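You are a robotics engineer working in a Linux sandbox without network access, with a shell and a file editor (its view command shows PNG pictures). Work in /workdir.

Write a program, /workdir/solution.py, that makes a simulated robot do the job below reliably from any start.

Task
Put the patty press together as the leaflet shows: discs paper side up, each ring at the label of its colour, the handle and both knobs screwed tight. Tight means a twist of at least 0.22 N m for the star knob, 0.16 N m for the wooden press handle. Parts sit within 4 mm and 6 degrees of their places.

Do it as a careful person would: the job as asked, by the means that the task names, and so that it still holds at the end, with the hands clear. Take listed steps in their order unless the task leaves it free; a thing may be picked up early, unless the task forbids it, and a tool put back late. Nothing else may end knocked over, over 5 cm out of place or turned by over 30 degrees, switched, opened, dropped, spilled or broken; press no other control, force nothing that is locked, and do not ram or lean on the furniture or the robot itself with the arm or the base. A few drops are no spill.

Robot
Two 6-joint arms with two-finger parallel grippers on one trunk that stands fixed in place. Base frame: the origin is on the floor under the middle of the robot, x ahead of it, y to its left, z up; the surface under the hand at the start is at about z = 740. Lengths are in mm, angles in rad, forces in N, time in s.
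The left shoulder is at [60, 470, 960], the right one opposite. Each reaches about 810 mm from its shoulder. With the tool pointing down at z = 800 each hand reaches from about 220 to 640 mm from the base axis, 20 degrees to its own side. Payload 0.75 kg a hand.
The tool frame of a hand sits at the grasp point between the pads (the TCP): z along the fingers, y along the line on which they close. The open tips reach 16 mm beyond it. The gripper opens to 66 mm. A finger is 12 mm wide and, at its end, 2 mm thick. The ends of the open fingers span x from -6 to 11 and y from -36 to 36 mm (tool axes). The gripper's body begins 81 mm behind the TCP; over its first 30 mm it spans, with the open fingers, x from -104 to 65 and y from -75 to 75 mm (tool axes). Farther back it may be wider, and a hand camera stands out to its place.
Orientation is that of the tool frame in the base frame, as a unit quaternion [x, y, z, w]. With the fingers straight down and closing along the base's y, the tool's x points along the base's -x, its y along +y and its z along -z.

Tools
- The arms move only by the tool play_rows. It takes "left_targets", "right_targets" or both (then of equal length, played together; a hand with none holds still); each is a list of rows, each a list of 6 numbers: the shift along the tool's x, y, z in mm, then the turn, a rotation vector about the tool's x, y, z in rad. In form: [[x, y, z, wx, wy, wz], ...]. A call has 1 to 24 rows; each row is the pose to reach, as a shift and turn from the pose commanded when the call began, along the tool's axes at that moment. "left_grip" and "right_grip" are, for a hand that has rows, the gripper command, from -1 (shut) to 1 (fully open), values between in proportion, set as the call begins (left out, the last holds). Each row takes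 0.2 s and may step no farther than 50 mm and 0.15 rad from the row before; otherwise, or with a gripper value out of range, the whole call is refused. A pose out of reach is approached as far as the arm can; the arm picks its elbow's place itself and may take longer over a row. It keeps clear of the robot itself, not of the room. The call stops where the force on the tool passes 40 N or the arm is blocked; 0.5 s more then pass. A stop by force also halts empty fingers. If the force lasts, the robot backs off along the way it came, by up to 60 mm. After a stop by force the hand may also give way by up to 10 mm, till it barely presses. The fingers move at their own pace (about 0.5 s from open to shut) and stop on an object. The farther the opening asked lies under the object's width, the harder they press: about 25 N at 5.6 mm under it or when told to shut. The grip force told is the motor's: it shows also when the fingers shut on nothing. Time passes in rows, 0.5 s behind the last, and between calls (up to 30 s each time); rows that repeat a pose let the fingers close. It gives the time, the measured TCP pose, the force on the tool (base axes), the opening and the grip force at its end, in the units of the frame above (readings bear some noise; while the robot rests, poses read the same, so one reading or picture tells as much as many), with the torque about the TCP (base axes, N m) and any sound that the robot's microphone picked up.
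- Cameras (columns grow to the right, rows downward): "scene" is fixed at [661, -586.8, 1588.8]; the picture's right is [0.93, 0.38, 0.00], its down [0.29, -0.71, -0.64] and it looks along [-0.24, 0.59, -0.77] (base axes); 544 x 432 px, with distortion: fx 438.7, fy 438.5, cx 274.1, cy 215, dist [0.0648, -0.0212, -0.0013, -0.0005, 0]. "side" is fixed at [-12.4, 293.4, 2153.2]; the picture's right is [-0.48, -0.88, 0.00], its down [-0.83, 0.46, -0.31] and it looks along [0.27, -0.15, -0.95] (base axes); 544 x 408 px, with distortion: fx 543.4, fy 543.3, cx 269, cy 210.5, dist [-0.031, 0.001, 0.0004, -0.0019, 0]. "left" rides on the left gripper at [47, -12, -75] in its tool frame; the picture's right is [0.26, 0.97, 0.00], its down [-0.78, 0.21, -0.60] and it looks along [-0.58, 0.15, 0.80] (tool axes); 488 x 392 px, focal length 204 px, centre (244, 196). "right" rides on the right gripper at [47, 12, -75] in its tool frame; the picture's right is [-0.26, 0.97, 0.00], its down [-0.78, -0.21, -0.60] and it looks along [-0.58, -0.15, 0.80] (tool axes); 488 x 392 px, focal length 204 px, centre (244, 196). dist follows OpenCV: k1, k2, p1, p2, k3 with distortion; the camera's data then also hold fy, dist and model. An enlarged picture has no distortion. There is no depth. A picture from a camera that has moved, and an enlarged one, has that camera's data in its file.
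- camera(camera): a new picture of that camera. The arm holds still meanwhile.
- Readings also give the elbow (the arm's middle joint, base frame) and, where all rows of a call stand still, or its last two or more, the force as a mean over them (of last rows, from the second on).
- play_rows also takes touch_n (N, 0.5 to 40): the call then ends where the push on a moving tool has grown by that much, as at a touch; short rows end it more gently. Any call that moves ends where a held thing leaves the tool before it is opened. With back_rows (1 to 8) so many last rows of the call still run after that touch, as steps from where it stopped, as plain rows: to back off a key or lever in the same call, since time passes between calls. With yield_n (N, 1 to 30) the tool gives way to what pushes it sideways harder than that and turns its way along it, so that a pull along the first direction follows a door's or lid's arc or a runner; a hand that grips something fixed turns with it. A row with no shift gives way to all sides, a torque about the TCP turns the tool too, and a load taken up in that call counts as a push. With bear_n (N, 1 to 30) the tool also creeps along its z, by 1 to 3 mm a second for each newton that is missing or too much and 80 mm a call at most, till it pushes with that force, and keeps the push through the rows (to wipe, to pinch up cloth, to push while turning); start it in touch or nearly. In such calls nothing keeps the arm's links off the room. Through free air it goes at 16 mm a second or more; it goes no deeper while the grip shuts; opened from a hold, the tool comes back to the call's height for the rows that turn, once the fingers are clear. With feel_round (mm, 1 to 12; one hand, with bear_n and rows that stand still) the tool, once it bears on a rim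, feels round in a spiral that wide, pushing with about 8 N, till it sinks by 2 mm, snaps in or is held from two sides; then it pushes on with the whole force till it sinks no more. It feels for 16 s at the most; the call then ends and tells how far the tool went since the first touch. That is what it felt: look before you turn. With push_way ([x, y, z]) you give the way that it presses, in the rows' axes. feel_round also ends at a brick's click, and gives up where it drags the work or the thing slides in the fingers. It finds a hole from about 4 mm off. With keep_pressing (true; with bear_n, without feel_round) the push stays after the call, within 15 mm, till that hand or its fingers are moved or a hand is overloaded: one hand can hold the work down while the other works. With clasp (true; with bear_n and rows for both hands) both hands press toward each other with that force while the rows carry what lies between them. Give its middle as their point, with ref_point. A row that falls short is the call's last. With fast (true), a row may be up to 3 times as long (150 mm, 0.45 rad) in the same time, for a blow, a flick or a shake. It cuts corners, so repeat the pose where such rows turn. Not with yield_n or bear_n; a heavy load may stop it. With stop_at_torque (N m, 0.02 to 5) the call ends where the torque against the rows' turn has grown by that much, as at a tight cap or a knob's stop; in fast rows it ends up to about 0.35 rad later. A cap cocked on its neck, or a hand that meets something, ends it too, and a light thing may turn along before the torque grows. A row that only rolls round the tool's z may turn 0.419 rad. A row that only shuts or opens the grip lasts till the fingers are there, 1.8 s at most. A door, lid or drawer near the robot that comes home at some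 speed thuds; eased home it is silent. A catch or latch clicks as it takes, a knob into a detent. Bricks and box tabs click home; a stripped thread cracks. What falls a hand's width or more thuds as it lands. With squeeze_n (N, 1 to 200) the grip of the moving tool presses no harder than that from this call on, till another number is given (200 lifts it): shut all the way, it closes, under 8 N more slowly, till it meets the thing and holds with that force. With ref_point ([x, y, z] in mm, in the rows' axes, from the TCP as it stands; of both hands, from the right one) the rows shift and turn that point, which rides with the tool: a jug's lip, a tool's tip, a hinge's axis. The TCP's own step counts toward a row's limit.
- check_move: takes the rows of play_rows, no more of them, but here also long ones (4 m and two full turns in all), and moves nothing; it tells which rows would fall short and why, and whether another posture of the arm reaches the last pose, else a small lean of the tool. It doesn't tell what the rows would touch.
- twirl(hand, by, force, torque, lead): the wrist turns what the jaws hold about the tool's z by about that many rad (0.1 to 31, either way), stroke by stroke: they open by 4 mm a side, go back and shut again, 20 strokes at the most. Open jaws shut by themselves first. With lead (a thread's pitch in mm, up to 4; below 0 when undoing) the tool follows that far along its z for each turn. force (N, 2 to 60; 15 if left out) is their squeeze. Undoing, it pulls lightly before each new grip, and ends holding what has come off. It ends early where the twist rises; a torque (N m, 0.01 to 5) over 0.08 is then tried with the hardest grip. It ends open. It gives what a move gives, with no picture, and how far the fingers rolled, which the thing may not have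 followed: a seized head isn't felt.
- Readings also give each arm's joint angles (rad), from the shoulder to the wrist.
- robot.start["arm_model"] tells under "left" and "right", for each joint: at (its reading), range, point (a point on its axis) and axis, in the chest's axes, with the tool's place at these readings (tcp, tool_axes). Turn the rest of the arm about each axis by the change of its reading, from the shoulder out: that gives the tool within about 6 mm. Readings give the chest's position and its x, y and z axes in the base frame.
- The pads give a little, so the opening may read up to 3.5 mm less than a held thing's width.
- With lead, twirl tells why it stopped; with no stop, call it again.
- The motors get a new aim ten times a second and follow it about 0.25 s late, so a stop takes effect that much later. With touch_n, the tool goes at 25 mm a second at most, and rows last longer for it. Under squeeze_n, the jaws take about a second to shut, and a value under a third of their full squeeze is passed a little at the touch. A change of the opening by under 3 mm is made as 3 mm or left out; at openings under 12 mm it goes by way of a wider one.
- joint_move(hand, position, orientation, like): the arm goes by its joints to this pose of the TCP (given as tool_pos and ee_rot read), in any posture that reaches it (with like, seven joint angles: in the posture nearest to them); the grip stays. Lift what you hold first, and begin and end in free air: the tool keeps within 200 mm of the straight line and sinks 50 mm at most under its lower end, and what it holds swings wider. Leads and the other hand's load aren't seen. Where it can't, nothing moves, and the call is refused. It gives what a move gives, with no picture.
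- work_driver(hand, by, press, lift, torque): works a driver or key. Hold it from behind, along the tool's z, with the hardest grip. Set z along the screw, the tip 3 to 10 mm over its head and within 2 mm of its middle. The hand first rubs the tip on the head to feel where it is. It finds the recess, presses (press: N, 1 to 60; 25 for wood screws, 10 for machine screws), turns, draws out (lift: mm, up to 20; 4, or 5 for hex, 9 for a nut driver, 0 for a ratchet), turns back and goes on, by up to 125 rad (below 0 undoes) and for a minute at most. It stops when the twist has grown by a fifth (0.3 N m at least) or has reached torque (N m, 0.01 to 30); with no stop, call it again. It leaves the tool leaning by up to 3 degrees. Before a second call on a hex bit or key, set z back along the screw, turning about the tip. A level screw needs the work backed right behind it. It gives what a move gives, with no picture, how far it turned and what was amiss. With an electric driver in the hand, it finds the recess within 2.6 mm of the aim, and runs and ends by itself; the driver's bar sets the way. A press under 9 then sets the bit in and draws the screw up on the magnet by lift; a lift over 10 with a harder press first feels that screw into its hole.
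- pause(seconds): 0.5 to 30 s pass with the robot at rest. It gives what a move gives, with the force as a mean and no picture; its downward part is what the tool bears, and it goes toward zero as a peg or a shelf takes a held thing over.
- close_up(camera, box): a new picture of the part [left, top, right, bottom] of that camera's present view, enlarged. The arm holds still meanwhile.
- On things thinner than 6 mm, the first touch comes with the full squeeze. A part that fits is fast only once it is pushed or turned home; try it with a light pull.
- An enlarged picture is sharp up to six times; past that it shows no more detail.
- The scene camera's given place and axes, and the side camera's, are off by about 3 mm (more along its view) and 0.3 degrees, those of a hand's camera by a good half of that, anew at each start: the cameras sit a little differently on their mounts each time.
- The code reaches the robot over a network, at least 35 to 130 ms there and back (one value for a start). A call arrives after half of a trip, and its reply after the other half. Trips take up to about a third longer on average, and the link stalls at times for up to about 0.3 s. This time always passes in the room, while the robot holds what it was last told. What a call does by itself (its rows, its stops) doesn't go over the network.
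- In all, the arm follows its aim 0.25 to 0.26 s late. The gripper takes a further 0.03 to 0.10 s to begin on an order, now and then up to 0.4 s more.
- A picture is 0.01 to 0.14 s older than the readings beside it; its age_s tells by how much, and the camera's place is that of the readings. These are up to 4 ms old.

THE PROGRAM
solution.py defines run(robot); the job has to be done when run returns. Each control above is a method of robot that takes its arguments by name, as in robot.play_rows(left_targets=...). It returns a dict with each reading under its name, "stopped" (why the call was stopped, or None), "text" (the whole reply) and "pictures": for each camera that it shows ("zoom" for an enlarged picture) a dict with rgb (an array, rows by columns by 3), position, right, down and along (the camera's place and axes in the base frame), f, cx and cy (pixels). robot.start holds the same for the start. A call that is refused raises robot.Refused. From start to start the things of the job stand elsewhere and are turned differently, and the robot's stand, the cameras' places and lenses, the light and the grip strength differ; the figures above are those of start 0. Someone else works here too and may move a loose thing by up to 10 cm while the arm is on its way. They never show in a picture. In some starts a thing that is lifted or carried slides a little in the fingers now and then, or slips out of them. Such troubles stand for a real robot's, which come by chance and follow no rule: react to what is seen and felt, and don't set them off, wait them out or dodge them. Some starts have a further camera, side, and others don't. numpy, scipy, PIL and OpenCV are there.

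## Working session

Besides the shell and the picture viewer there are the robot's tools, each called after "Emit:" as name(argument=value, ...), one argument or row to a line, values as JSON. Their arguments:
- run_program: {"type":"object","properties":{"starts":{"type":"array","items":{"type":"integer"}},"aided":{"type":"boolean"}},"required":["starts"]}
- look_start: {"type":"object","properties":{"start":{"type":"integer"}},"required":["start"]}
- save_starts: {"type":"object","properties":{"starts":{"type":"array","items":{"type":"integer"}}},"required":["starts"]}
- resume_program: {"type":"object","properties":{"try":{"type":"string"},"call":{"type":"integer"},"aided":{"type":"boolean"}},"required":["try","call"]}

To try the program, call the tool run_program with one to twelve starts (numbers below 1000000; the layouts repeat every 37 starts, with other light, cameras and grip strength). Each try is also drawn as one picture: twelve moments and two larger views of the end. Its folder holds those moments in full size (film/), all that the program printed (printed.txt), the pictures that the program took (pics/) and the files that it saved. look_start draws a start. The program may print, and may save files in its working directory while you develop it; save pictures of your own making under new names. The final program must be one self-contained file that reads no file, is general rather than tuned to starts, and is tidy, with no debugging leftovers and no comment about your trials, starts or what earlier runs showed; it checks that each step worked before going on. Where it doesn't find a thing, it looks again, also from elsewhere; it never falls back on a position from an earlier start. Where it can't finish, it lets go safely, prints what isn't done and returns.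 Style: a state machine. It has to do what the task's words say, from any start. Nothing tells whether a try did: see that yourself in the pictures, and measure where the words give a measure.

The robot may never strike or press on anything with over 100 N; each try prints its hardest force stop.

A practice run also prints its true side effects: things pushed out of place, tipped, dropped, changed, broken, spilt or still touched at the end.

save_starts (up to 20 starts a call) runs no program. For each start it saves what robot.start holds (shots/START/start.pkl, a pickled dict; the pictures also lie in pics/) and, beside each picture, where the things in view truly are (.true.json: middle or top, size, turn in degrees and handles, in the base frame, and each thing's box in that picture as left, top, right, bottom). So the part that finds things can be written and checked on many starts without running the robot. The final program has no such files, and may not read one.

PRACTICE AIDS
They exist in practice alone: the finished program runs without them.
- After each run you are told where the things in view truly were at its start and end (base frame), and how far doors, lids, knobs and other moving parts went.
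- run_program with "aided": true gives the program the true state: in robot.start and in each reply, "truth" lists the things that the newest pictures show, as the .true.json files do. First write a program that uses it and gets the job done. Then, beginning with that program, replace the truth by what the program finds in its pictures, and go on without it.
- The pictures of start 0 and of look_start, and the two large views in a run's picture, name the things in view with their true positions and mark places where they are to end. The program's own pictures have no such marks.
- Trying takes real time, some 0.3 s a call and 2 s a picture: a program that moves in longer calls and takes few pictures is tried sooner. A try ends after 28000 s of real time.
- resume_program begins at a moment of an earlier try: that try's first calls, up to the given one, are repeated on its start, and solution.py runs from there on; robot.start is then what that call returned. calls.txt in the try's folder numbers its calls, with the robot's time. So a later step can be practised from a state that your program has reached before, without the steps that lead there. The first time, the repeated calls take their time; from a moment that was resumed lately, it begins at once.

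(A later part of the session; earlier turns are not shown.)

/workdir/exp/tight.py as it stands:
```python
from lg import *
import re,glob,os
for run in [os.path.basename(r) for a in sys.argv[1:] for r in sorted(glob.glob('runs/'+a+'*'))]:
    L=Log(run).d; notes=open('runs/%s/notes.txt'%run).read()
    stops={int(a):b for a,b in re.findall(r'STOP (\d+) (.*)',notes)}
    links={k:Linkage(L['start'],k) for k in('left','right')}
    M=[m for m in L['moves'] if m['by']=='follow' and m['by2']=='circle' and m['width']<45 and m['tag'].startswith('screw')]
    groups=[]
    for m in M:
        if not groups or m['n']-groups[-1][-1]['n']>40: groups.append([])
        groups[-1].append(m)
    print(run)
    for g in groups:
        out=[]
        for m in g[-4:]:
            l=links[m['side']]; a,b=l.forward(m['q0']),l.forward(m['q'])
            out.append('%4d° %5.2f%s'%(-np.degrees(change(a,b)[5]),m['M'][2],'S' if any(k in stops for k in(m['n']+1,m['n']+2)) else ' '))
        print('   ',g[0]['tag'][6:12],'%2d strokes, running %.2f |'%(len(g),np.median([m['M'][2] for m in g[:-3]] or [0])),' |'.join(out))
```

```bash
cd /workdir; ./py exp/tight.py 039; for s in 191 206 210; do echo == $s; grep -n "^\[.*screw knob\|strokes\|TROUBLE\|circle\|      at " runs/039_start$s/notes.txt | awk '/screw knob/{f=1} f' | sed 's/at \[[^]]*\]//' | cut -c1-70 | awk '/circle/{printf "%s/%s ", $5,$(NF-2); next} /\[.*\] *$/ && !/screw/{gsub(/\]/,""); printf "h%s ", $NF; next} {print ""; print}' | cut -c1-900; echo; done
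```

```text
039_start191
    handle 18 strokes, running 0.12 |   64°  0.07  |  64°  0.03  |  63°  0.30  |  13°  0.01S
    knob o 10 strokes, running 0.14 |   61°  0.15  |  61°  0.17  |  61°  0.12  |  60°  0.16 
    knob o 27 strokes, running 0.15 |   61°  0.15  |  61°  0.28  |  12°  0.31S |  11°  0.50S
    knob o 13 strokes, running 0.04 |   64°  0.03  |  64°  0.08  |  28°  0.03S |   2°  0.00S
039_start197
    handle 19 strokes, running 0.20 |   64°  0.15  |  63°  0.25  |  62°  0.58  |  63°  0.43 
    knob o 21 strokes, running 0.11 |   65°  0.04  |  65°  0.10  |  28°  0.00S |   1°  0.13S
    knob o 15 strokes, running 0.06 |   64°  0.08  |  64°  0.08  |  47° -0.05S |   3° -0.02S
039_start199
    handle 18 strokes, running 0.26 |   63°  0.18  |  63°  0.22  |  62°  0.53  |  62°  0.51 
    knob o 20 strokes, running 0.17 |  121°  0.17  |  65°  0.03  |  60° -0.01S |   1°  0.10S
    knob o 21 strokes, running 0.21 |   64°  0.12  |  63°  0.15  |  39°  0.00S |   5°  0.00S
039_start200
    handle 13 strokes, running 0.08 |   65°  0.00  |  64°  0.09  |  30° -0.01S |   6°  0.04S
    knob o 13 strokes, running 0.04 |   64°  0.09  |  64°  0.03  |  55°  0.00S |   3° -0.02S
    knob o 13 strokes, running 0.09 |   64°  0.12  |  64°  0.11  |  29°  0.00S |   3°  0.02S
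039_start201
    handle 13 strokes, running 0.06 |   64°  0.03  |  64°  0.04  |  35° -0.06S |  13° -0.02S
    knob o 21 strokes, running 0.07 |   64°  0.08  |  64°  0.06  |  21°  0.00S |   2° -0.02S
    knob o 13 strokes, running 0.04 |   64°  0.04  |  64°  0.05  |  27°  0.00S |   2°  0.04S
039_start203
    handle 21 strokes, running 0.19 |   64°  0.16  |  64°  0.14  |  34° -0.05S |  62°  0.49 
    knob o 36 strokes, running 0.12 |   61°  0.02  |  59°  0.14  |  57°  0.06S |   4°  0.03S
    knob o 20 strokes, running 0.12 |  118°  0.07  |  65°  0.04  |  55° -0.09S |   6°  0.04S
039_start204
    handle 15 strokes, running 0.05 |   64°  0.05  |  64°  0.11  |  63°  0.27  |  14°  0.04S
    knob o 21 strokes, running 0.15 |   64°  0.04  |  63°  0.37  |   3° -0.04S |   2°  0.15S
    knob o 15 strokes, running 0.12 |   64°  0.07  |  65°  0.02  |  36°  0.02S |   2°  0.01S
039_start205
    handle 15 strokes, running 0.17 |   64° -0.03  |  63°  0.12  |  40° -0.07S |  15° -0.15S
    knob o 20 strokes, running 0.25 |  120°  0.27  | 118°  0.42  |  15° -0.04S |   4° -0.03S
    knob o 13 strokes, running 0.10 |   64°  0.11  |  64°  0.02  |  28° -0.03S |   3° -0.01S
039_start206
    handle 21 strokes, running 0.17 |   66°  0.15  |  67°  0.22  |  35°  0.03S |  64°  0.52 
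    knob o 38 strokes, running 0.15 |   62°  0.11  |  61°  0.25  |  18°  0.15S |   1°  0.03S
    knob o 20 strokes, running 0.21 |  121°  0.19  |  66°  0.03  |  55°  0.12S |   2° -0.02S
039_start208
    handle 18 strokes, running 0.22 |   75°  0.22  |  65° -0.08  |  66°  0.13  |  65°  0.19 
    knob o 37 strokes, running 0.17 |   60°  0.18  |  59°  0.32  |  19°  0.06S |  16°  0.08S
    knob o 20 strokes, running 0.18 |  120°  0.17  |  66°  0.00  |  60°  0.16S |   9°  0.22S
039_start209
    handle 24 strokes, running 0.15 |   64°  0.24  |  63°  0.26  |  64°  0.23  |  64°  0.25 
    knob o 21 strokes, running 0.11 |   64°  0.06  |  64°  0.09  |  24°  0.01S |   2°  0.02S
    knob o 20 strokes, running 0.09 |   64°  0.12  |  64°  0.04  |  34° -0.06S |   3°  0.04S
039_start210
    handle 17 strokes, running 0.18 |   63°  0.06  |  64°  0.09  |  43°  0.01S |  36°  0.01S
    knob o 38 strokes, running 0.14 |   60°  0.18  |  58°  0.26  |  18°  0.17S |   1°  0.19S
    knob o 14 strokes, running 0.12 |  179°  0.00  |  64°  0.02  |  53° -0.02S |   4° -0.06S
== 191

849:[1880] screw knob on the  t=2048 cpu=160 real=2608

850:   strokes right 48 first 90 span 74 cost 8.2

851:   strokes left 30 first 0 span 90 cost 4.6
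h95. -94/0.16 h96.7 59/-0.04 -60/0.16 h96.8 59/-0.08 -59/0.14 h96.6 59/-0.10 -59/0.11 h96.3 59/-0.03 -59/0.14 h96.1 59/-0.05 -59/0.13 h95.8 59/-0.06 -59/0.15 h95.6 59/-0.02 -59/0.17 h95.3 59/0.06 -59/0.12 h95.1 59/-0.05 -59/0.16 h94.8 
926:   TROUBLE the knob doesn't go down on its thread

944:[2046] screw knob on the  t=2227 cpu=166 real=2974

945:   strokes right 48 first 90 span 74 cost 8.2

946:   strokes left 36 first 0 span 90 cost 4.7
h93.1 -59/0.14 h94.4 59/-0.05 -59/0.15 h94.4 59/0.07 -59/0.17 h94.2 59/-0.08 -59/0.15 h94. 59/-0.03 -59/0.19 h93.8 59/-0.08 -59/0.17 h93.5 59/-0.07 -59/0.14 h93.3 59/-0.09 -59/0.15 h93.1 59/-0.10 -59/0.17 h92.7 59/-0.03 -59/0.18 h92.6 59/-0.02 -59/0.10 h92.2 59/-0.08 -59/0.15 h92.1 59/0.02 -59/0.19 h91.8 59/-0.02 -59/0.17 h91.5 59/-0.06 -59/0.19 h91.4 59/-0.07 -59/0.16 h91. 59/-0.05 -59/0.02 h90.9 59/-0.09 -58/0.15 h90.6 59/-0.08 -59/0.15 h90.3 59/-0.06 -59/0.21 h90.1 59/-0.07 -59/0.15 h89.8 59/-0.02 -59/0.12 h89.6 59/-0.03 -59/0.16 h89.4 59/-0.05 -59/0.15 h89.1 59/-0.02 -59/0.28 h88.8 59/-0.01 h87.9 0/0.01 h88.2 h-13.9 -40/0.05 
1168:[2514] screw knob on the  t=2734 cpu=180 real=4004

1169:   strokes right 0 first 149 span 239 cost 2.1

1170:   strokes left 0.0 first 0 span 0 cost inf
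h96.3 -229/0.04 h96.1 240/-0.01 -240/-0.02 h95.1 240/-0.02 -240/0.03 h94.2 240/-0.06 -240/0.04 h93.2 240/-0.02 -240/0.10 h92.1 240/-0.01 -240/-0.03 h91.1 240/-0.03 -240/0.06 h90.1 240/0.01 -240/0.06 h89.2 240/-0.03 -65/0.08 h88.8 60/-0.02 -65/0.03 h88.7 60/-0.03 -65/0.08 h88.5 60/-0.01 h88.3 0/0.02 h87.6 

== 206

885:[1940] screw knob on the  t=2157 cpu=161 real=2768

886:   strokes right 0.0 first 0 span 0 cost inf

887:   strokes left 42 first 0 span 74 cost 6.6
h94.9 -20/0.17 h95.9 59/-0.13 -60/0.16 h96.3 60/-0.11 -60/0.15 h96.3 59/-0.12 -59/0.21 h96.2 59/-0.15 -59/0.16 h96.1 58/-0.09 -58/0.19 h95.7 59/-0.10 -59/0.18 h95.5 59/-0.09 -59/0.15 h95.3 59/-0.11 -58/0.18 h94.9 59/-0.14 -59/0.16 h94.8 
962:   TROUBLE the knob doesn't go down on its thread

980:[2118] screw knob on the  t=2354 cpu=167 real=3160

981:   strokes right 0.0 first 0 span 0 cost inf

982:   strokes left 36 first 0 span 74 cost 7.8
h93.6 -58/0.16 h94.3 59/-0.10 -59/0.15 h94.3 59/-0.09 -60/0.15 h94.1 59/-0.11 -59/0.17 h93.9 60/0.00 -60/0.18 h93.6 59/-0.07 -59/0.18 h93.5 59/-0.09 -59/0.18 h93.2 59/-0.08 -59/0.14 h92.9 59/-0.08 -59/0.10 h92.7 59/-0.07 -59/0.16 h92.5 58/-0.10 -58/0.13 h92.3 59/-0.07 -58/0.15 h92.1 58/-0.09 -58/0.15 h91.8 58/-0.07 -58/0.15 h91.4 59/-0.10 -59/0.15 h91.3 58/-0.13 -58/0.13 h91. 59/0.07 -59/0.15 h90.7 59/-0.10 -59/0.11 h90.4 58/-0.12 -58/0.13 h90.3 59/-0.07 -58/0.17 h90. 59/-0.08 -60/0.08 h89.7 58/0.07 -58/0.17 h89.5 59/0.07 -59/0.19 h89.2 59/-0.06 -59/0.11 h89. 59/-0.11 -59/0.11 h88.8 58/0.04 -58/0.25 h88.5 59/0.10 h87.3 0/-0.01 h87.4 h-13.9 -40/0.06 
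1211:[2582] screw knob on the  t=2886 cpu=180 real=4264

1212:   strokes right 30 first 90 span 135 cost 4.1

1213:   strokes left 0.0 first 0 span 0 cost inf
h96.7 -110/0.24 h96.6 119/-0.08 -119/0.18 h96.3 120/-0.09 -120/0.20 h95.9 120/-0.10 -120/0.20 h95.4 119/-0.09 -120/0.25 h94.8 120/-0.08 -120/0.18 h94.3 119/-0.12 -120/0.22 h93.7 119/-0.05 -119/0.19 h93.1 119/-0.11 -120/0.20 h92.8 119/-0.10 -120/0.23 h92.3 119/-0.04 -119/0.26 h91.9 119/-0.09 -119/0.21 h91.3 119/-0.09 -120/0.24 h90.8 119/-0.11 -120/0.21 h90.3 119/-0.07 -120/0.25 h89.8 119/-0.14 -120/0.23 h89.2 119/-0.09 -119/0.19 h88.7 119/-0.11 -65/0.03 h88.9 59/-0.10 h88.7 60/-0.11 h87.6 

== 210

811:[1788] screw knob on the  t=2064 cpu=152 real=2603

812:   strokes right 0.0 first 0 span 0 cost inf

813:   strokes left 42 first 0 span 74 cost 6.4
h95.2 -19/0.19 h96.6 59/-0.13 -60/0.15 h96.7 59/-0.10 -59/0.14 h96.5 59/-0.09 -59/0.22 h96.4 59/-0.13 -59/0.13 h96.2 59/-0.13 -58/0.16 h95.8 59/-0.14 -59/0.17 h95.7 59/-0.15 -59/0.14 h95.4 59/-0.11 -58/0.16 h95.1 59/-0.13 -59/0.17 h95. 
888:   TROUBLE the knob doesn't go down on its thread

906:[1963] screw knob on the  t=2267 cpu=158 real=2997

907:   strokes right 0.0 first 0 span 0 cost inf

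908:   strokes left 36 first 0 span 74 cost 6.8
h93.7 -59/0.18 h94.2 58/0.02 -58/0.17 h94.2 59/-0.07 -59/0.10 h93.9 59/-0.10 -59/0.19 h93.6 59/-0.06 -58/0.16 h93.4 59/-0.08 -59/0.11 h93.2 59/-0.06 -59/0.17 h93. 59/-0.09 -59/0.14 h92.8 60/-0.10 -59/0.11 h92.4 59/-0.11 -59/0.15 h92.2 59/-0.07 -59/0.13 h91.9 59/-0.14 -59/0.13 h91.7 59/-0.09 -59/0.14 h91.5 59/-0.11 -59/0.11 h91.2 59/-0.01 -59/0.14 h91. 60/-0.07 -59/0.12 h90.7 59/-0.02 -58/0.14 h90.5 59/-0.06 -59/0.13 h90.2 59/-0.10 -59/0.15 h90. 59/-0.04 -59/0.16 h89.7 59/-0.09 -59/0.16 h89.5 59/-0.06 -59/0.11 h89.1 59/-0.11 -59/0.11 h89. 59/-0.06 -59/0.11 h88.7 59/-0.09 -59/0.18 h88.5 59/-0.10 -58/0.26 h88.2 59/0.02 h88.3 0/-0.05 h88. h-14. -40/0.07 
1134:[2427] screw knob on the  t=2809 cpu=170 real=4121

1135:   strokes right 8 first 135 span 224 cost 2.2

1136:   strokes left 0.0 first 0 span 0 cost inf
h96. -214/0.12 h96.3 180/-0.04 -180/0.14 h95.7 179/-0.04 -180/0.10 h94.7 180/-0.01 -179/0.12 h94. 179/-0.04 -179/0.08 h93.2 179/0.01 -179/0.10 h92.6 180/-0.02 -180/0.09 h91.9 179/-0.04 -180/0.12 h91.3 179/-0.04 -179/0.13 h90.4 179/-0.03 -180/0.13 h89.8 179/-0.04 -179/0.00 h88.8 179/-0.03 -65/0.02 h88. 59/-0.05 h87.8 59/-0.05 h87.3 
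```

```bash
cd /workdir && ls && ls runs | tail -15 && grep -n "class Progress" -A75 src/j_job*
```

```text
__pycache__
brief
dev.py
exp
mk
mkexp
pics
py
runs
shots
solution.py
src
start0
sub.py
tmp
tools_montage.py
036_start154
037_start36
038_start36
039_start191
039_start197
039_start199
039_start200
039_start201
039_start203
039_start204
039_start205
039_start206
039_start208
039_start209
039_start210
38:class Progress:
39-    """What the strokes on a screwed part have shown so far."""
40-
41-    def __init__(self, slot):
42-        self.slot, self.heights = slot, []
43-        self.idle = {}      # the twists of easy strokes, by where they ended: the joints' friction changes with that
44-        self.firm = 0       # strokes in a row that have met more twist than is asked
45-        self.turns = 0.0    # of the fingers, since the part came near its seat
46-
47-    @property
48-    def seated(self):
49-        return self.heights[-1] < self.slot.seat + 2
50-
51-    @property
52-    def tight(self):
53-        """After firm strokes, or after so many turns that the fingers must have been slipping at their full grip."""
54-        return self.firm >= 2 or self.turns > 2.6
55-
56-    def stalls(self, strokes):
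57-        """Whether so many last strokes have failed to bring the part nearer to its seat."""
58-        return not self.seated and len(self.heights) > strokes and self.heights[-1 - strokes] < self.heights[-1] + 0.45
59-
60-    def note(self, end, turn, twist):
61-        idle = self.idle.setdefault(round(end / SPIN), [])
62-        hard = twist - np.median(idle or [STOP_TWIST]) > self.slot.twist + 0.04
63-        if not hard:
64-            idle.append(twist)
65-        self.firm = self.firm + 1 if hard and self.seated else 0
66-        self.turns += turn / (2 * math.pi) * self.seated
67-
68-
69-class Job:
70-    def __init__(self, robot):
71-        self.robot, self.calibration = robot, Calibration()
72-        self.hands = [Hand(robot, side, self.calibration) for side in ("right", "left")]
73-        self.world = World(self.calibration)
74-        self.hand = self.hands[0]                       # the one at work; the other is parked
75-        self.slot = self.thing = self.move = None       # the step, its part and the plan for it
76-        self.held = None                                # the part's pose in tool axes while it is held
77-        self.doubt = False                              # whether the press may not be as it is thought to be
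78-        self.sought = set()                             # missing kinds of parts that have been searched for
79-        self.spent = Counter()                          # in this step, of what MOST limits
80-
81-    def run(self):
82-        state = State.SURVEY
83-        while state is not State.END:
84-            try:
85-                state = getattr(self, state.name.lower())()
86-            except (Trouble, self.robot.Refused) as trouble:
87-                print(f"{state.name.lower()} ({self.slot.name if self.slot else 'start'}): {trouble}")
88-                self.spent["troubles"] += 1
89-                if state is State.FINISH:
90-                    return
91-                hopeless = self.slot is None or self.spent["troubles"] > MOST["troubles"] + 2
92-                state = State.FINISH if hopeless else State.RECOVER
93-
94-    # -- Moving ------------------------------------------------------------
95-
96-    def outline(self):
97-        """Points of the working hand and what it holds, in tool axes."""
98-        load = [] if self.held is None else [apply(self.held, self.thing.kind.skin)]
99-        return np.vstack([GRIPPER_BODY, finger_skin(self.hand.width), *load])
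100-
101-    def travel(self, target):
102-        self.hand.follow(route(self.hand, target, self.world.room(), self.outline()))
103-
104-    def work_with(self, hand):
105-        if hand is not self.hand:
106-            self.travel(station(self.hand, *PARK))
107-            self.hand = hand
108-
109-    def holds(self):
110-        return self.held is not None and self.move.pick.kind.fills(self.hand.width)
111-
112-    def take_hold(self, kind):
113-        self.hand.grip(0)
```

```bash
cd /workdir && ls runs/039_start208 runs/039_start209 && grep -n -i "circle\|stroke\|handle" runs/039_start208/notes.txt | tail -60
```

```text
runs/039_start208:
calls.txt
film
film.png
log.pkl
notes.txt
pics
printed.txt
solution.py

runs/039_start209:
calls.txt
film
film.png
log.pkl
notes.txt
pics
printed.txt
solution.py
1021:      circle 3 calls 60 [-138.4   -1.2  111. ] Mz -0.05 w 51.0
1023:      circle 3 calls -59 [-137.7    0.6  104.8] Mz 0.26 w 32.0
1028:      circle 3 calls 60 [-136.1   -0.9  110.5] Mz 0.02 w 51.0
1030:      circle 3 calls -59 [-137.     0.3  105.7] Mz 0.20 w 32.0
1035:      circle 3 calls 60 [-137.3   -0.3  110.3] Mz -0.08 w 51.0
1037:      circle 3 calls -60 [-137.4    0.2  104.7] Mz 0.16 w 32.0
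1042:      circle 3 calls 60 [-137.4   -1.   110.3] Mz -0.03 w 51.0
1044:      circle 3 calls -59 [-137.7    0.7  104.7] Mz 0.20 w 32.0
1049:      circle 3 calls 60 [-138.2   -1.3  110. ] Mz -0.04 w 51.0
1051:      circle 3 calls -59 [-137.8    0.7  104. ] Mz 0.12 w 32.0
1056:      circle 3 calls 60 [-136.8   -1.   109.3] Mz 0.01 w 51.0
1058:      circle 3 calls -59 [-137.6    0.4  104.6] Mz 0.18 w 32.0
1063:      circle 3 calls 59 [-137.7   -0.5  108.8] Mz -0.03 w 51.0
1065:      circle 3 calls -59 [-136.9    0.6  104.9] Mz 0.22 w 32.0
1070:      circle 3 calls 60 [-137.1   -0.4  108.9] Mz -0.02 w 51.0
1072:      circle 3 calls -60 [-137.4    0.5  105.1] Mz 0.18 w 32.0
1077:      circle 3 calls 60 [-137.     0.2  108.4] Mz -0.02 w 51.0
1079:      circle 3 calls -59 [-138.2    0.6  102.9] Mz 0.32 w 32.0
1084:      circle 3 calls 59 [-135.9   -0.4  108.5] Mz -0.03 w 51.0
1091:      circle 3 calls 60 [-137.4    0.2  109.8] Mz -0.16 w 51.0
1125:      circle 3 calls -40 [137.    0.5  96.9] Mz 0.13 w 32.0
1127:   strokes right 30 first 90 span 119 cost 4.3
1128:   strokes left 0.0 first 0 span 0 cost inf
1135:      circle 3 calls -94 [137.2   0.3 111.2] Mz 0.22 w 32.0
1140:      circle 3 calls 119 [137.1  -0.7 118.1] Mz -0.12 w 51.0
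1142:      circle 3 calls -119 [136.6  -0.2 111.8] Mz 0.20 w 32.0
1147:      circle 3 calls 120 [136.6  -1.7 114.7] Mz -0.14 w 51.0
1149:      circle 3 calls -120 [136.5  -0.5 108.3] Mz 0.18 w 32.0
1154:      circle 3 calls 119 [135.5  -0.2 115.6] Mz -0.14 w 51.0
1156:      circle 3 calls -119 [136.7   0.  109.3] Mz 0.19 w 32.0
1161:      circle 3 calls 119 [135.9  -2.3 114.3] Mz -0.14 w 51.0
1163:      circle 3 calls -119 [136.9  -0.1 110. ] Mz 0.17 w 32.0
1168:      circle 3 calls 120 [137.8  -0.6 113.6] Mz -0.12 w 51.0
1170:      circle 3 calls -120 [136.3  -0.6 109.6] Mz 0.23 w 32.0
1175:      circle 3 calls 120 [136.6  -0.9 113.9] Mz -0.09 w 51.0
1177:      circle 3 calls -119 [136.5  -0.3 106.2] Mz 0.18 w 32.0
1182:      circle 3 calls 119 [137.4  -1.2 113.4] Mz -0.16 w 51.0
1184:      circle 3 calls -119 [136.8  -0.9 107.8] Mz 0.17 w 32.0
1189:      circle 3 calls 120 [135.9  -1.  113.6] Mz -0.20 w 51.0
1191:      circle 3 calls -120 [137.8   0.4 107.7] Mz 0.17 w 32.0
1196:      circle 3 calls 119 [136.7  -0.8 113.2] Mz -0.12 w 51.0
1198:      circle 3 calls -119 [137.3  -0.  105.3] Mz 0.23 w 32.0
1203:      circle 3 calls 119 [136.4  -2.4 112.5] Mz -0.07 w 51.0
1205:      circle 3 calls -119 [137.4  -0.2 106.3] Mz 0.16 w 32.0
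1210:      circle 3 calls 120 [137.8  -0.9 111.2] Mz -0.19 w 51.0
1212:      circle 3 calls -120 [136.9  -0.3 106.6] Mz 0.17 w 32.0
1217:      circle 3 calls 119 [136.   -1.8 111.5] Mz -0.10 w 51.0
1219:      circle 3 calls -119 [137.8   0.4 106. ] Mz 0.17 w 32.0
1224:      circle 3 calls 119 [137.1  -0.4 110.2] Mz -0.14 w 51.0
1226:      circle 3 calls -120 [136.9  -0.2 105. ] Mz 0.19 w 32.0
1231:      circle 3 calls 119 [137.3  -1.  109.8] Mz -0.16 w 51.0
1233:      circle 3 calls -119 [137.3  -0.5 103.9] Mz 0.19 w 32.0
1238:      circle 3 calls 119 [136.1  -0.7 109.5] Mz 0.07 w 51.0
1240:      circle 3 calls -119 [138.2   0.9 104.1] Mz 0.26 w 32.0
1245:      circle 3 calls 119 [137.7   0.6 109.8] Mz -0.14 w 51.0
1247:      circle 3 calls -118 [136.8  -0.6 103.6] Mz 0.17 w 32.0
1252:      circle 3 calls 119 [137.9  -0.6 107.7] Mz -0.15 w 51.0
1254:      circle 3 calls -65 [137.5  -0.8 103.3] Mz 0.00 w 32.0
1259:      circle 3 calls 60 [135.8  -0.2 108.9] Mz -0.17 w 51.0
1266:      circle 3 calls 61 [137.9  -1.2 108.2] Mz -0.14 w 51.0
```

```bash
cd /workdir && sed -n 1,37p src/j_job* && sed -n 112,620p src/j_job*
```

```text
# ---------------------------------------------------------------------------
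# The job
# ---------------------------------------------------------------------------

class State(Enum):
    SURVEY = auto()     # look over the table with both hands' cameras
    CHOOSE = auto()     # take the leaflet's next step and plan a move for it
    SEARCH = auto()     # look for a missing part from other places
    APPROACH = auto()   # go over the part and see that it is still there
    GRASP = auto()
    CARRY = auto()
    INSERT = auto()
    SET_DOWN = auto()   # put the part on the table, for the other hand or another grip
    SCREW = auto()
    VERIFY = auto()     # see that the part sits in its place
    RECOVER = auto()    # get clear after trouble
    INSPECT = auto()    # see how the press stands after trouble
    FINISH = auto()     # let go, draw back and tell what isn't done
    END = auto()


PARK = (310, 480, 1020, 0, 0)
LOOKOUTS = ((360, 170, 960, -15, 18), (400, 120, 960, -42, -5), (420, 270, 970, -20, -18), (380, 400, 970, 0, -22))
MORE_LOOKOUTS = ((380, 90, 960, -55, 40), (330, 260, 1000, -25, 25), (380, 300, 1020, -10, 5))
NUDGES = ((0, 0), (0, 0), (1.3, 0), (-1.3, 0), (0, 1.3), (0, -1.3))     # aims for the tries to put a part in
PITCH, STOP_TWIST = 1.5, 0.35
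MOST = {"troubles": 8, "moves": 14, "searches": 2}                      # in one step


def station(hand, x, y, z, yaw, lean):
    """A pose that is given for the left hand, mirrored for the right one."""
    sign = 1 if hand.side == "left" else -1
    return pose((x, sign * y, z), pointing(sign * yaw * DEG, lean * DEG))


    def take_hold(self, kind):
        self.hand.grip(0)
        self.hand.relax()
        if not kind.fills(self.hand.width):
            raise Trouble(f"the fingers haven't got the {kind.name}")

    def let_go(self):
        """Opens the fingers and goes up to where the camera looks down on the part."""
        hand = self.hand
        hand.grip(np.clip(hand.width + 13, 30, OPEN))
        self.held = None
        hand.glide(*hover_over(hand.T, self.world.room(), self.outline()))

    def lift_out(self, height):
        """Raises the held part to a height over its place's entry, if it is lower."""
        gap = self.world.place_of(self.slot, self.slot.entry + height)[2, 3] - (self.hand.T @ self.held)[2, 3]
        if gap > 1:
            self.hand.rise(gap)

    def goal(self, height):
        """The pose that the held part is to have at a height over where it first meets its place."""
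        if self.move.spot is not None:
            return shifted(self.move.spot, height * UP)
        return self.world.place_of(self.slot, self.slot.entry + height)

    def tool_for(self, goal):
        """The planned pose of the tool, corrected so that the held part comes to lie at goal."""
        R = self.move.put.tool[:3, :3]
        R = rot(swing(R @ self.held[:3, 2], goal[:3, 2])) @ R
        if self.thing.kind is BAR:
            R = rot(wrap(2 * (heading(goal[:, 0]) - heading(R @ self.held[:3, 0]))) / 2 * UP) @ R
        return pose(goal[:3, 3] - R @ self.held[:3, 3], R)

    # -- Looking -----------------------------------------------------------

    def load(self):
        """What the hand holds, as something that hides other things."""
        return [] if self.held is None else [(self.thing.kind.shape, self.hand.T @ self.held, 2.0)]

    def look_round(self, fallen=False):
        """Takes a wide picture, notes what it shows of the base and the loose parts, and returns it."""
        hand, picture = self.hand, self.hand.look()
        self.world.track_base(hand, [picture], self.load())
        if self.held is not None:
            picture.cover(apply(hand.T @ self.held, self.thing.kind.skin))
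        self.world.scan(hand, picture, fallen)
        return picture

    def see_base(self, pictures=None):
        """Measures where the base is, from a wide picture and any enlarged ones; False if it is hidden."""
        hand, world = self.hand, self.world
        pictures = pictures or [hand.look()]
        sight = world.track_base(hand, pictures, self.load())
        if sight is not Sight.MISSED:
            return sight is Sight.SEEN
        self.calibration.loosen_base(5, 0.03)
        if world.track_base(hand, pictures[:1], self.load()) is Sight.SEEN or world.find_base(hand, pictures[0]):
            return True
        self.doubt = True
        raise Trouble("the base isn't where it was")

    def locate(self, kind, T, own, slot=None):
        """A part's pose from an enlarged picture; own is the covariance of where it was thought to be."""
        hand, others = self.hand, self.world.occluders(slot)
        for reach, astray in ((8, 0), (30, 8)):
            prior = self.calibration.expect(hand, T, own + scatter(astray, 0, 0, 0), slot is not None)
            fit = search([hand.look_closely(kind, T, 1.5 * reach)], kind.shape, prior, others, reach, kind.yaws)
            if fit.score >= kind.sure - 0.08 * (slot is not None) and fit.count >= 25:
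                return self.calibration.learn(hand, prior, fit, slot is not None)
        raise Trouble(f"the {kind.name} isn't seen where it should be")

    def see_held(self, target=()):
        """Measures how the part sits in the fingers; returns the picture, which also shows the target's points."""
        hand, kind = self.hand, self.move.pick.kind
        if not self.holds():
            raise Trouble(f"the {kind.name} isn't in the fingers")
        picture = hand.look_at(np.vstack([apply(self.held, kind.skin), *(apply(inv(hand.T), p) for p in target)]), 18)
        others = [(shape, inv(hand.T) @ T, margin) for shape, T, margin in self.world.occluders()]
        fit = search([picture], kind.shape, between_pads(kind, self.held), others, 5, kind.yaws)
        if fit.score < kind.sure + 0.2:
            slid = find_slid(picture, kind, self.held, others)
            if slid.score > max(fit.score + 0.1, 0.55) and slid.count > 1.06 * fit.count and slid.support > fit.support:
                fit = slid
        if fit.support > 0.45:
            self.held = fit.T
        elif self.move.spot is None:
            raise Trouble(f"the {kind.name} isn't made out in the fingers")
        return hand.placed(picture)

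    def line_up(self, height):
        """Brings the held part to a height over its place and measures both from there."""
        hand, kind = self.hand, self.thing.kind
        for _ in range(3):
            self.check_hold()
            hand.come_down_to(self.tool_for(self.goal(height)))
            close = self.see_held([apply(self.goal(-8), kind.skin[kind.skin[:, 2] < 1])])
            pictures = [hand.look(), close]
            self.see_base(pictures)
            if kind is HANDLE:
                self.world.track_stud(hand, pictures, self.load())
            miss = hand.miss(self.tool_for(self.goal(height)), self.held[:3, 3])
            if norm(miss[:2]) < 4 and norm(miss[3:]) < 0.05:
                return

    def check_hold(self):
        """Sees to it that a part that has slid in the fingers can still be put in."""
        slot, tool = self.slot, self.tool_for(self.world.place_of(self.slot))
        if (apart(tool, self.move.put.tool) > (8, 0.12)).any() and np.isinf(
                cost_of(self.hand, slot.kind, tool, self.world.room(), slot.entry - slot.seat + 12)):
            raise Trouble(f"the {slot.kind.name} has slid too far in the fingers")

    # -- States ------------------------------------------------------------

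    def survey(self):
        """Goes round the lookouts till the base is found, which calibrates the arms, and then again to take stock."""
        world = self.world
        for hand in self.hands:
            hand.relax()
            hand.sweep_to(station(hand, *PARK), width=OPEN)
        for lookouts in (LOOKOUTS, LOOKOUTS, MORE_LOOKOUTS, LOOKOUTS + MORE_LOOKOUTS):
            calibrated = world.has_base
            for hand in self.hands:
                for lookout in lookouts:
                    hand.sweep_to(station(hand, *lookout))
                    hand.measured = hand.measured or hand.find_mount()
                    picture = hand.look()
                    if world.has_base:
                        world.track_base(hand, [picture])
                    else:
                        world.find_base(hand, picture)
                    if calibrated:
                        world.ground.take_in(picture)
                        world.leaflet.take_in(picture)
                        world.scan(hand, picture)
                hand.sweep_to(station(hand, *PARK))
            if world.leaflet.T is not None:
                return State.CHOOSE
        raise Trouble("the base or the leaflet isn't found")

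    def choose(self):
        world = self.world
        slot = self.slot if self.doubt else next((slot for slot in world.slots if not slot.done), None)
        if slot is None:
            return State.FINISH
        if slot is not self.slot:
            self.slot, self.spent = slot, Counter()
            for hand in self.hands:
                hand.failures.clear()
        if self.spent["troubles"] > MOST["troubles"] or self.spent["moves"] > MOST["moves"]:
            return State.FINISH
        if self.doubt:
            return State.INSPECT
        self.spent["moves"] += 1
        if slot.filled:
            return State.SCREW
        self.sought &= set(world.missing())
        if self.sought != set(world.missing()):
            return State.SEARCH
        for thing in world.things if self.spent["moves"] < 4 else ():
            move = Move() if thing.kind is slot.kind else plan_clearing(world, self.hands, thing)
            if np.isfinite(move.cost):
                self.move, self.thing = move, thing
                return State.APPROACH
        things = [thing for thing in world.things if thing.kind is slot.kind]
        things = [thing for thing in things if thing.home is not None] or things
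        move, thing = plan_best(world, self.hands, things, slot) if things else (Move(), None)
        if things and np.isinf(move.cost):
            move, thing = plan_unblocking(world, self.hands, things)
        if np.isinf(move.cost):
            return State.SEARCH if self.spent["searches"] < MOST["searches"] else State.FINISH
        self.move, self.thing = move, thing
        return State.APPROACH

    def search(self):
        world = self.world
        self.spent["searches"] += 1
        self.sought = set(world.missing())
        low, high = world.ground.outline.min(0), world.ground.outline.max(0)
        points = [np.array([x, y, TABLE]) for x in np.linspace(low[0] + 50, high[0] - 130, 3)
                  for y in np.linspace(low[1] + 60, high[1] - 60, 6)]
        while points:
            point = points.pop(np.argmin([norm(point - self.hand.T[:3, 3]) for point in points]))
            hand = min(self.hands, key=lambda h: norm(point - h.link.shoulder))
            views = viewpoints(hand, point, world.room())
            if views:
                self.work_with(hand)
                self.travel(views[min(len(views), self.spent["searches"]) - 1])
                self.look_round(fallen=True)
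            if self.sought - set(world.missing()):
                self.spent["searches"] = 0
                break
        return State.CHOOSE

    def approach(self):
        """Keeps to the plan if the part is found again near its place; else plans anew, rather with another lean."""
        pick, planned, world = self.move.pick, self.thing, self.world
        self.work_with(pick.hand)
        self.hand.grip(opening(pick.kind))
        self.travel(hover_over(pick.tool, world.room(), self.outline())[1])
        self.look_round(fallen=not planned.stands)
        near = [thing for thing in world.things if thing.like(planned, 25) is not None]
        if near:
            self.thing = thing = min(near, key=lambda thing: norm(thing.middle - planned.middle))
            thing.T = thing.like(planned, 25)
            pick.follow(thing.T)
            if np.isfinite(cost_of(self.hand, pick.kind, pick.tool, world.room(thing), 30, 2)):
                return State.GRASP
        self.hand.failures[pick.lean] += 1
        return State.CHOOSE

    def grasp(self):
        hand, thing, kind, pick = self.hand, self.thing, self.move.pick.kind, self.move.pick
        pad, loose = pad_of(kind), 0.004 if thing.stands and thing.home is None else 0.03
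        gap = apply(thing.T, kind.skin)[:, 2].max() + 7 - apply(pick.tool, fingers(kind))[:, 2].min()
        for _ in range(3):
            hand.come_down_to(shifted(pick.tool, gap * UP))
            thing.T = self.locate(kind, resting(thing), scatter(4, 100 * loose, loose, 0.2))
            pick.follow(resting(thing))
            miss = hand.miss(pick.tool, pad)
            if norm(miss[:2]) < 4 and norm(miss[3:]) < 0.06:
                break
        if hand.lower(pick.tool, pad, 4.0) > 3:
            raise Trouble("the fingers don't get down beside the " + kind.name)
        self.take_hold(kind)
        self.world.things.remove(thing)
        self.held = between_pads(kind, inv(hand.T) @ thing.T).T
        hand.rise(32)
        if thing.home is not None:
            self.lift_out(18)
        self.see_held()
        return State.CARRY

    def carry(self):
        height = 70 if self.move.spot is not None or self.slot.entry < 50 else 40
        over = self.tool_for(self.goal(height))
        if self.move.spot is not None:
            self.travel(over)
            return State.SET_DOWN
        for T in base_views(self.world, self.hand, over, self.thing.kind, self.held)[:3]:
            self.travel(T)
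            self.see_held()
            if self.see_base():
                if apart(T, over)[0] > 1:
                    self.travel(self.tool_for(self.goal(height)))
                return State.INSERT
        raise Trouble("the base is hidden from the camera")

    def insert(self):
        hand, slot, kind = self.hand, self.slot, self.thing.kind
        depth = 4 if slot.twist else slot.entry - slot.seat
        steered = min(depth, POST_TOP - SHOULDER + 4 if kind is BAR else 5)
        for nudge in NUDGES:
            self.line_up(10)
            foot, mouth = self.held[:3, 3], self.goal(-steered) @ pose((*nudge, 0))
            above = hand.lower(self.tool_for(mouth), foot, 2.0, yaw_arm=POST_X * (kind is BAR))
            if above < DOWN and depth > steered:
                above = hand.lower(self.tool_for(self.goal(-depth)), foot, min(10.0, depth / 4), guided=True)
            self.calibration.loosen_base(0.5, 0.003)
            hand.relax()
            if above < DOWN:
                break
            self.lift_out(18)
            self.see_held()
        else:
            raise Trouble(f"the {kind.name} doesn't go in")
        if not self.holds():
            raise Trouble(f"the {kind.name} isn't in the fingers")
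        slot.height = slot.entry - 5 if slot.twist else slot.seat
        if slot.twist:
            hand.circle(hand.T, foot, -40 * DEG, 1.5)
        self.let_go()
        return State.SCREW if slot.twist else State.VERIFY

    def set_down(self):
        """Lets go only once the part is down on the table; where it came from is known to be free."""
        hand, world, kind, spot = self.hand, self.world, self.thing.kind, self.move.spot
        self.see_held()
        picture = self.look_round()
        taken = is_taken(picture, kind, spot) or world.room().clearance(apply(self.goal(2), kind.skin), 0) < 2
        for _ in range(0 if taken and apart(spot, self.thing.table_pose)[0] > 1 else 2):
            hand.come_down_to(self.tool_for(self.goal(14)))
            self.see_held()
            above = hand.lower(self.tool_for(self.goal(-1)), self.held[:3, 3], 2.5)
            hand.relax()
            if above < 4.5:
                self.thing = Thing(kind, resting(Thing(kind, hand.T @ self.held)))
                world.things.append(self.thing)
                self.let_go()
                return State.CHOOSE
        world.barred.append(spot[:3, 3])
        raise Trouble(f"the spot for the {kind.name} isn't free")

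    def screw(self):
        """Turns the part down stroke by stroke, till it is at its seat and takes more twist than is asked."""
        slot, kind, world = self.slot, self.slot.kind, self.world
        room, pad = world.room(), pad_of(kind)
        plans = [plan_strokes(hand, kind, world.place_of(slot), room) for hand in self.hands]
        strokes = min(plans, key=lambda plan: plan.cost + (plan.hand is not self.hand))
        if np.isinf(strokes.cost):
            raise Trouble(f"no hand can turn the {kind.name}")
        self.work_with(hand := strokes.hand)
        hand.grip(opening(kind))
        T = world.place_of(slot, slot.height)
        self.travel(hover_over(upright(T[:3, 3], strokes.first) @ grasp(kind, strokes.lean), room, self.outline(), 45)[1])
        progress, at = Progress(slot), None
        while not progress.tight:
            self.see_base()
            T = self.locate(kind, T, scatter(0.6, 4 if at is None else 1.5, 0.01, 0.3), slot)
            progress.heights.append(height := T[2, 3] - self.calibration.base[2, 3])
            slot.height = float(np.clip(height, slot.seat, slot.entry))
            if norm(T[:2, 3] - world.place_of(slot)[:2, 3]) > 3:
                raise Trouble(f"the {kind.name} isn't on its thread")
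            if progress.stalls(10):
                hand.failures[strokes.lean] += 1
                raise Trouble(f"the {kind.name} doesn't go down on its thread")
            start, span = strokes.next_on(kind, T)
            tool = upright(world.place_of(slot, slot.height)[:3, 3], start) @ grasp(kind, strokes.lean)
            if at is None:
                hand.come_down_to(shifted(tool, 6 * UP))
            else:
                turn = (start - at + 0.5) % (2 * math.pi) - 0.5
                hand.circle(turned(tool, -turn * UP, apply(tool, pad)), pad, turn, -4, 0.125)
            hand.lower(tool, pad, 2.5)
            gently = height < slot.seat + 0.7 + PITCH * span / (2 * math.pi)
            span, step = (min(span, 1.14), 0.05) if gently else (span, 0.11)
            turn, twist = self.stroke(span, 4.0 if progress.stalls(3) else 1.5, step)
            progress.note(start - span, turn, twist)
            hand.grip(opening(kind))
            at, T = start - turn, T @ upright((0, 0, -PITCH * turn / (2 * math.pi)), -turn)
        slot.tight = True
        self.let_go()
        return State.VERIFY

    def stroke(self, span, press, step):
        """Takes the part and turns it clockwise; returns the angle and the last twist, infinite at a firm stop."""
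        hand, kind = self.hand, self.slot.kind
        self.take_hold(kind)
        begin = hand.T
        try:
            twist = hand.circle(begin, pad_of(kind), -span, press + PITCH * span / (2 * math.pi), step,
                                stop_at_torque=STOP_TWIST)
        except Stopped as stop:
            if "torque" not in str(stop):
                raise
            twist = math.inf
        self.calibration.loosen_base(0.5, 0.003)
        return (heading(begin[:, 1]) - heading(hand.T[:, 1]) + 0.3) % (2 * math.pi) - 0.3, twist

    def verify(self):
        slot, world = self.slot, self.world
        self.see_base()
        T = self.locate(slot.kind, world.place_of(slot), scatter(1.5, 2, 0.03, 0.02 if slot.kind is BAR else 0.3), slot)
        if world.height_in(slot, T) is None:
            raise Trouble(f"the {slot.kind.name} doesn't sit in its place")
        return State.CHOOSE

    def recover(self):
        """Takes a held part back to where it was picked up; else gets clear and looks round."""
        hand, world, thing = self.hand, self.world, self.thing
        hand.relax()
        if self.move is not None and not self.slot.filled:
            hand.failures[self.move.pick.lean] += 1
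        if self.holds() and not self.slot.filled:
            if self.move.spot is None:
                self.lift_out(18)
            self.move = plan_return(world, thing, self.move.pick)
            return State.CARRY
        self.doubt = self.doubt or self.held is not None or self.slot.filled
        if self.doubt:
            self.calibration.loosen_base(6, 0.04)
        self.let_go()
        if thing in world.things:
            world.things.remove(thing)
            self.doubt = self.doubt or thing.home is not None
        self.look_round(fallen=True)
        return State.CHOOSE

    def inspect(self):
        """Looks down on the step's place, for the base and for a part that lies in that place or askew on it."""
        slot, world, room = self.slot, self.world, self.world.room()
        place = world.place_of(slot)[:3, 3]
        views = [(hand, tool) for hand in sorted(self.hands, key=lambda hand: hand is not self.hand)
                 for tool in viewpoints(hand, place, room)[:4]]
        for hand, tool in views[self.spent["inspections"] % 2::2][:3]:
            self.work_with(hand)
            self.travel(tool)
            self.spent["inspections"] += 1
            T = world.find_on_press(hand, slot) if self.see_base() else None
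            if T is not None:
                slot.height = world.height_in(slot, T)
                if not slot.filled:
                    slot.tight = False
                    world.things.append(Thing(slot.kind, T, home=self.thing.table_pose))
                break
            self.look_round(fallen=True)
            if not slot.filled and slot.kind not in world.missing():
                break
        self.doubt = False
        return State.CHOOSE

    def finish(self):
        hand, undone = self.hand, [slot.name for slot in self.world.slots if not slot.done]
        print("Not done: " + ", ".join(undone) if undone else "The press is put together.")
        if self.slot is None:
            return State.END
        if self.holds():
            hand.lower(shifted(hand.T, (TABLE - hand.T[2, 3]) * UP), self.held[:3, 3], 5.0, guided=True)
            hand.relax()
        if hand.squeeze > 2 or self.held is not None:
            self.let_go()
        self.travel(station(hand, *PARK))
        return State.END


def run(robot):
    Job(robot).run()
```

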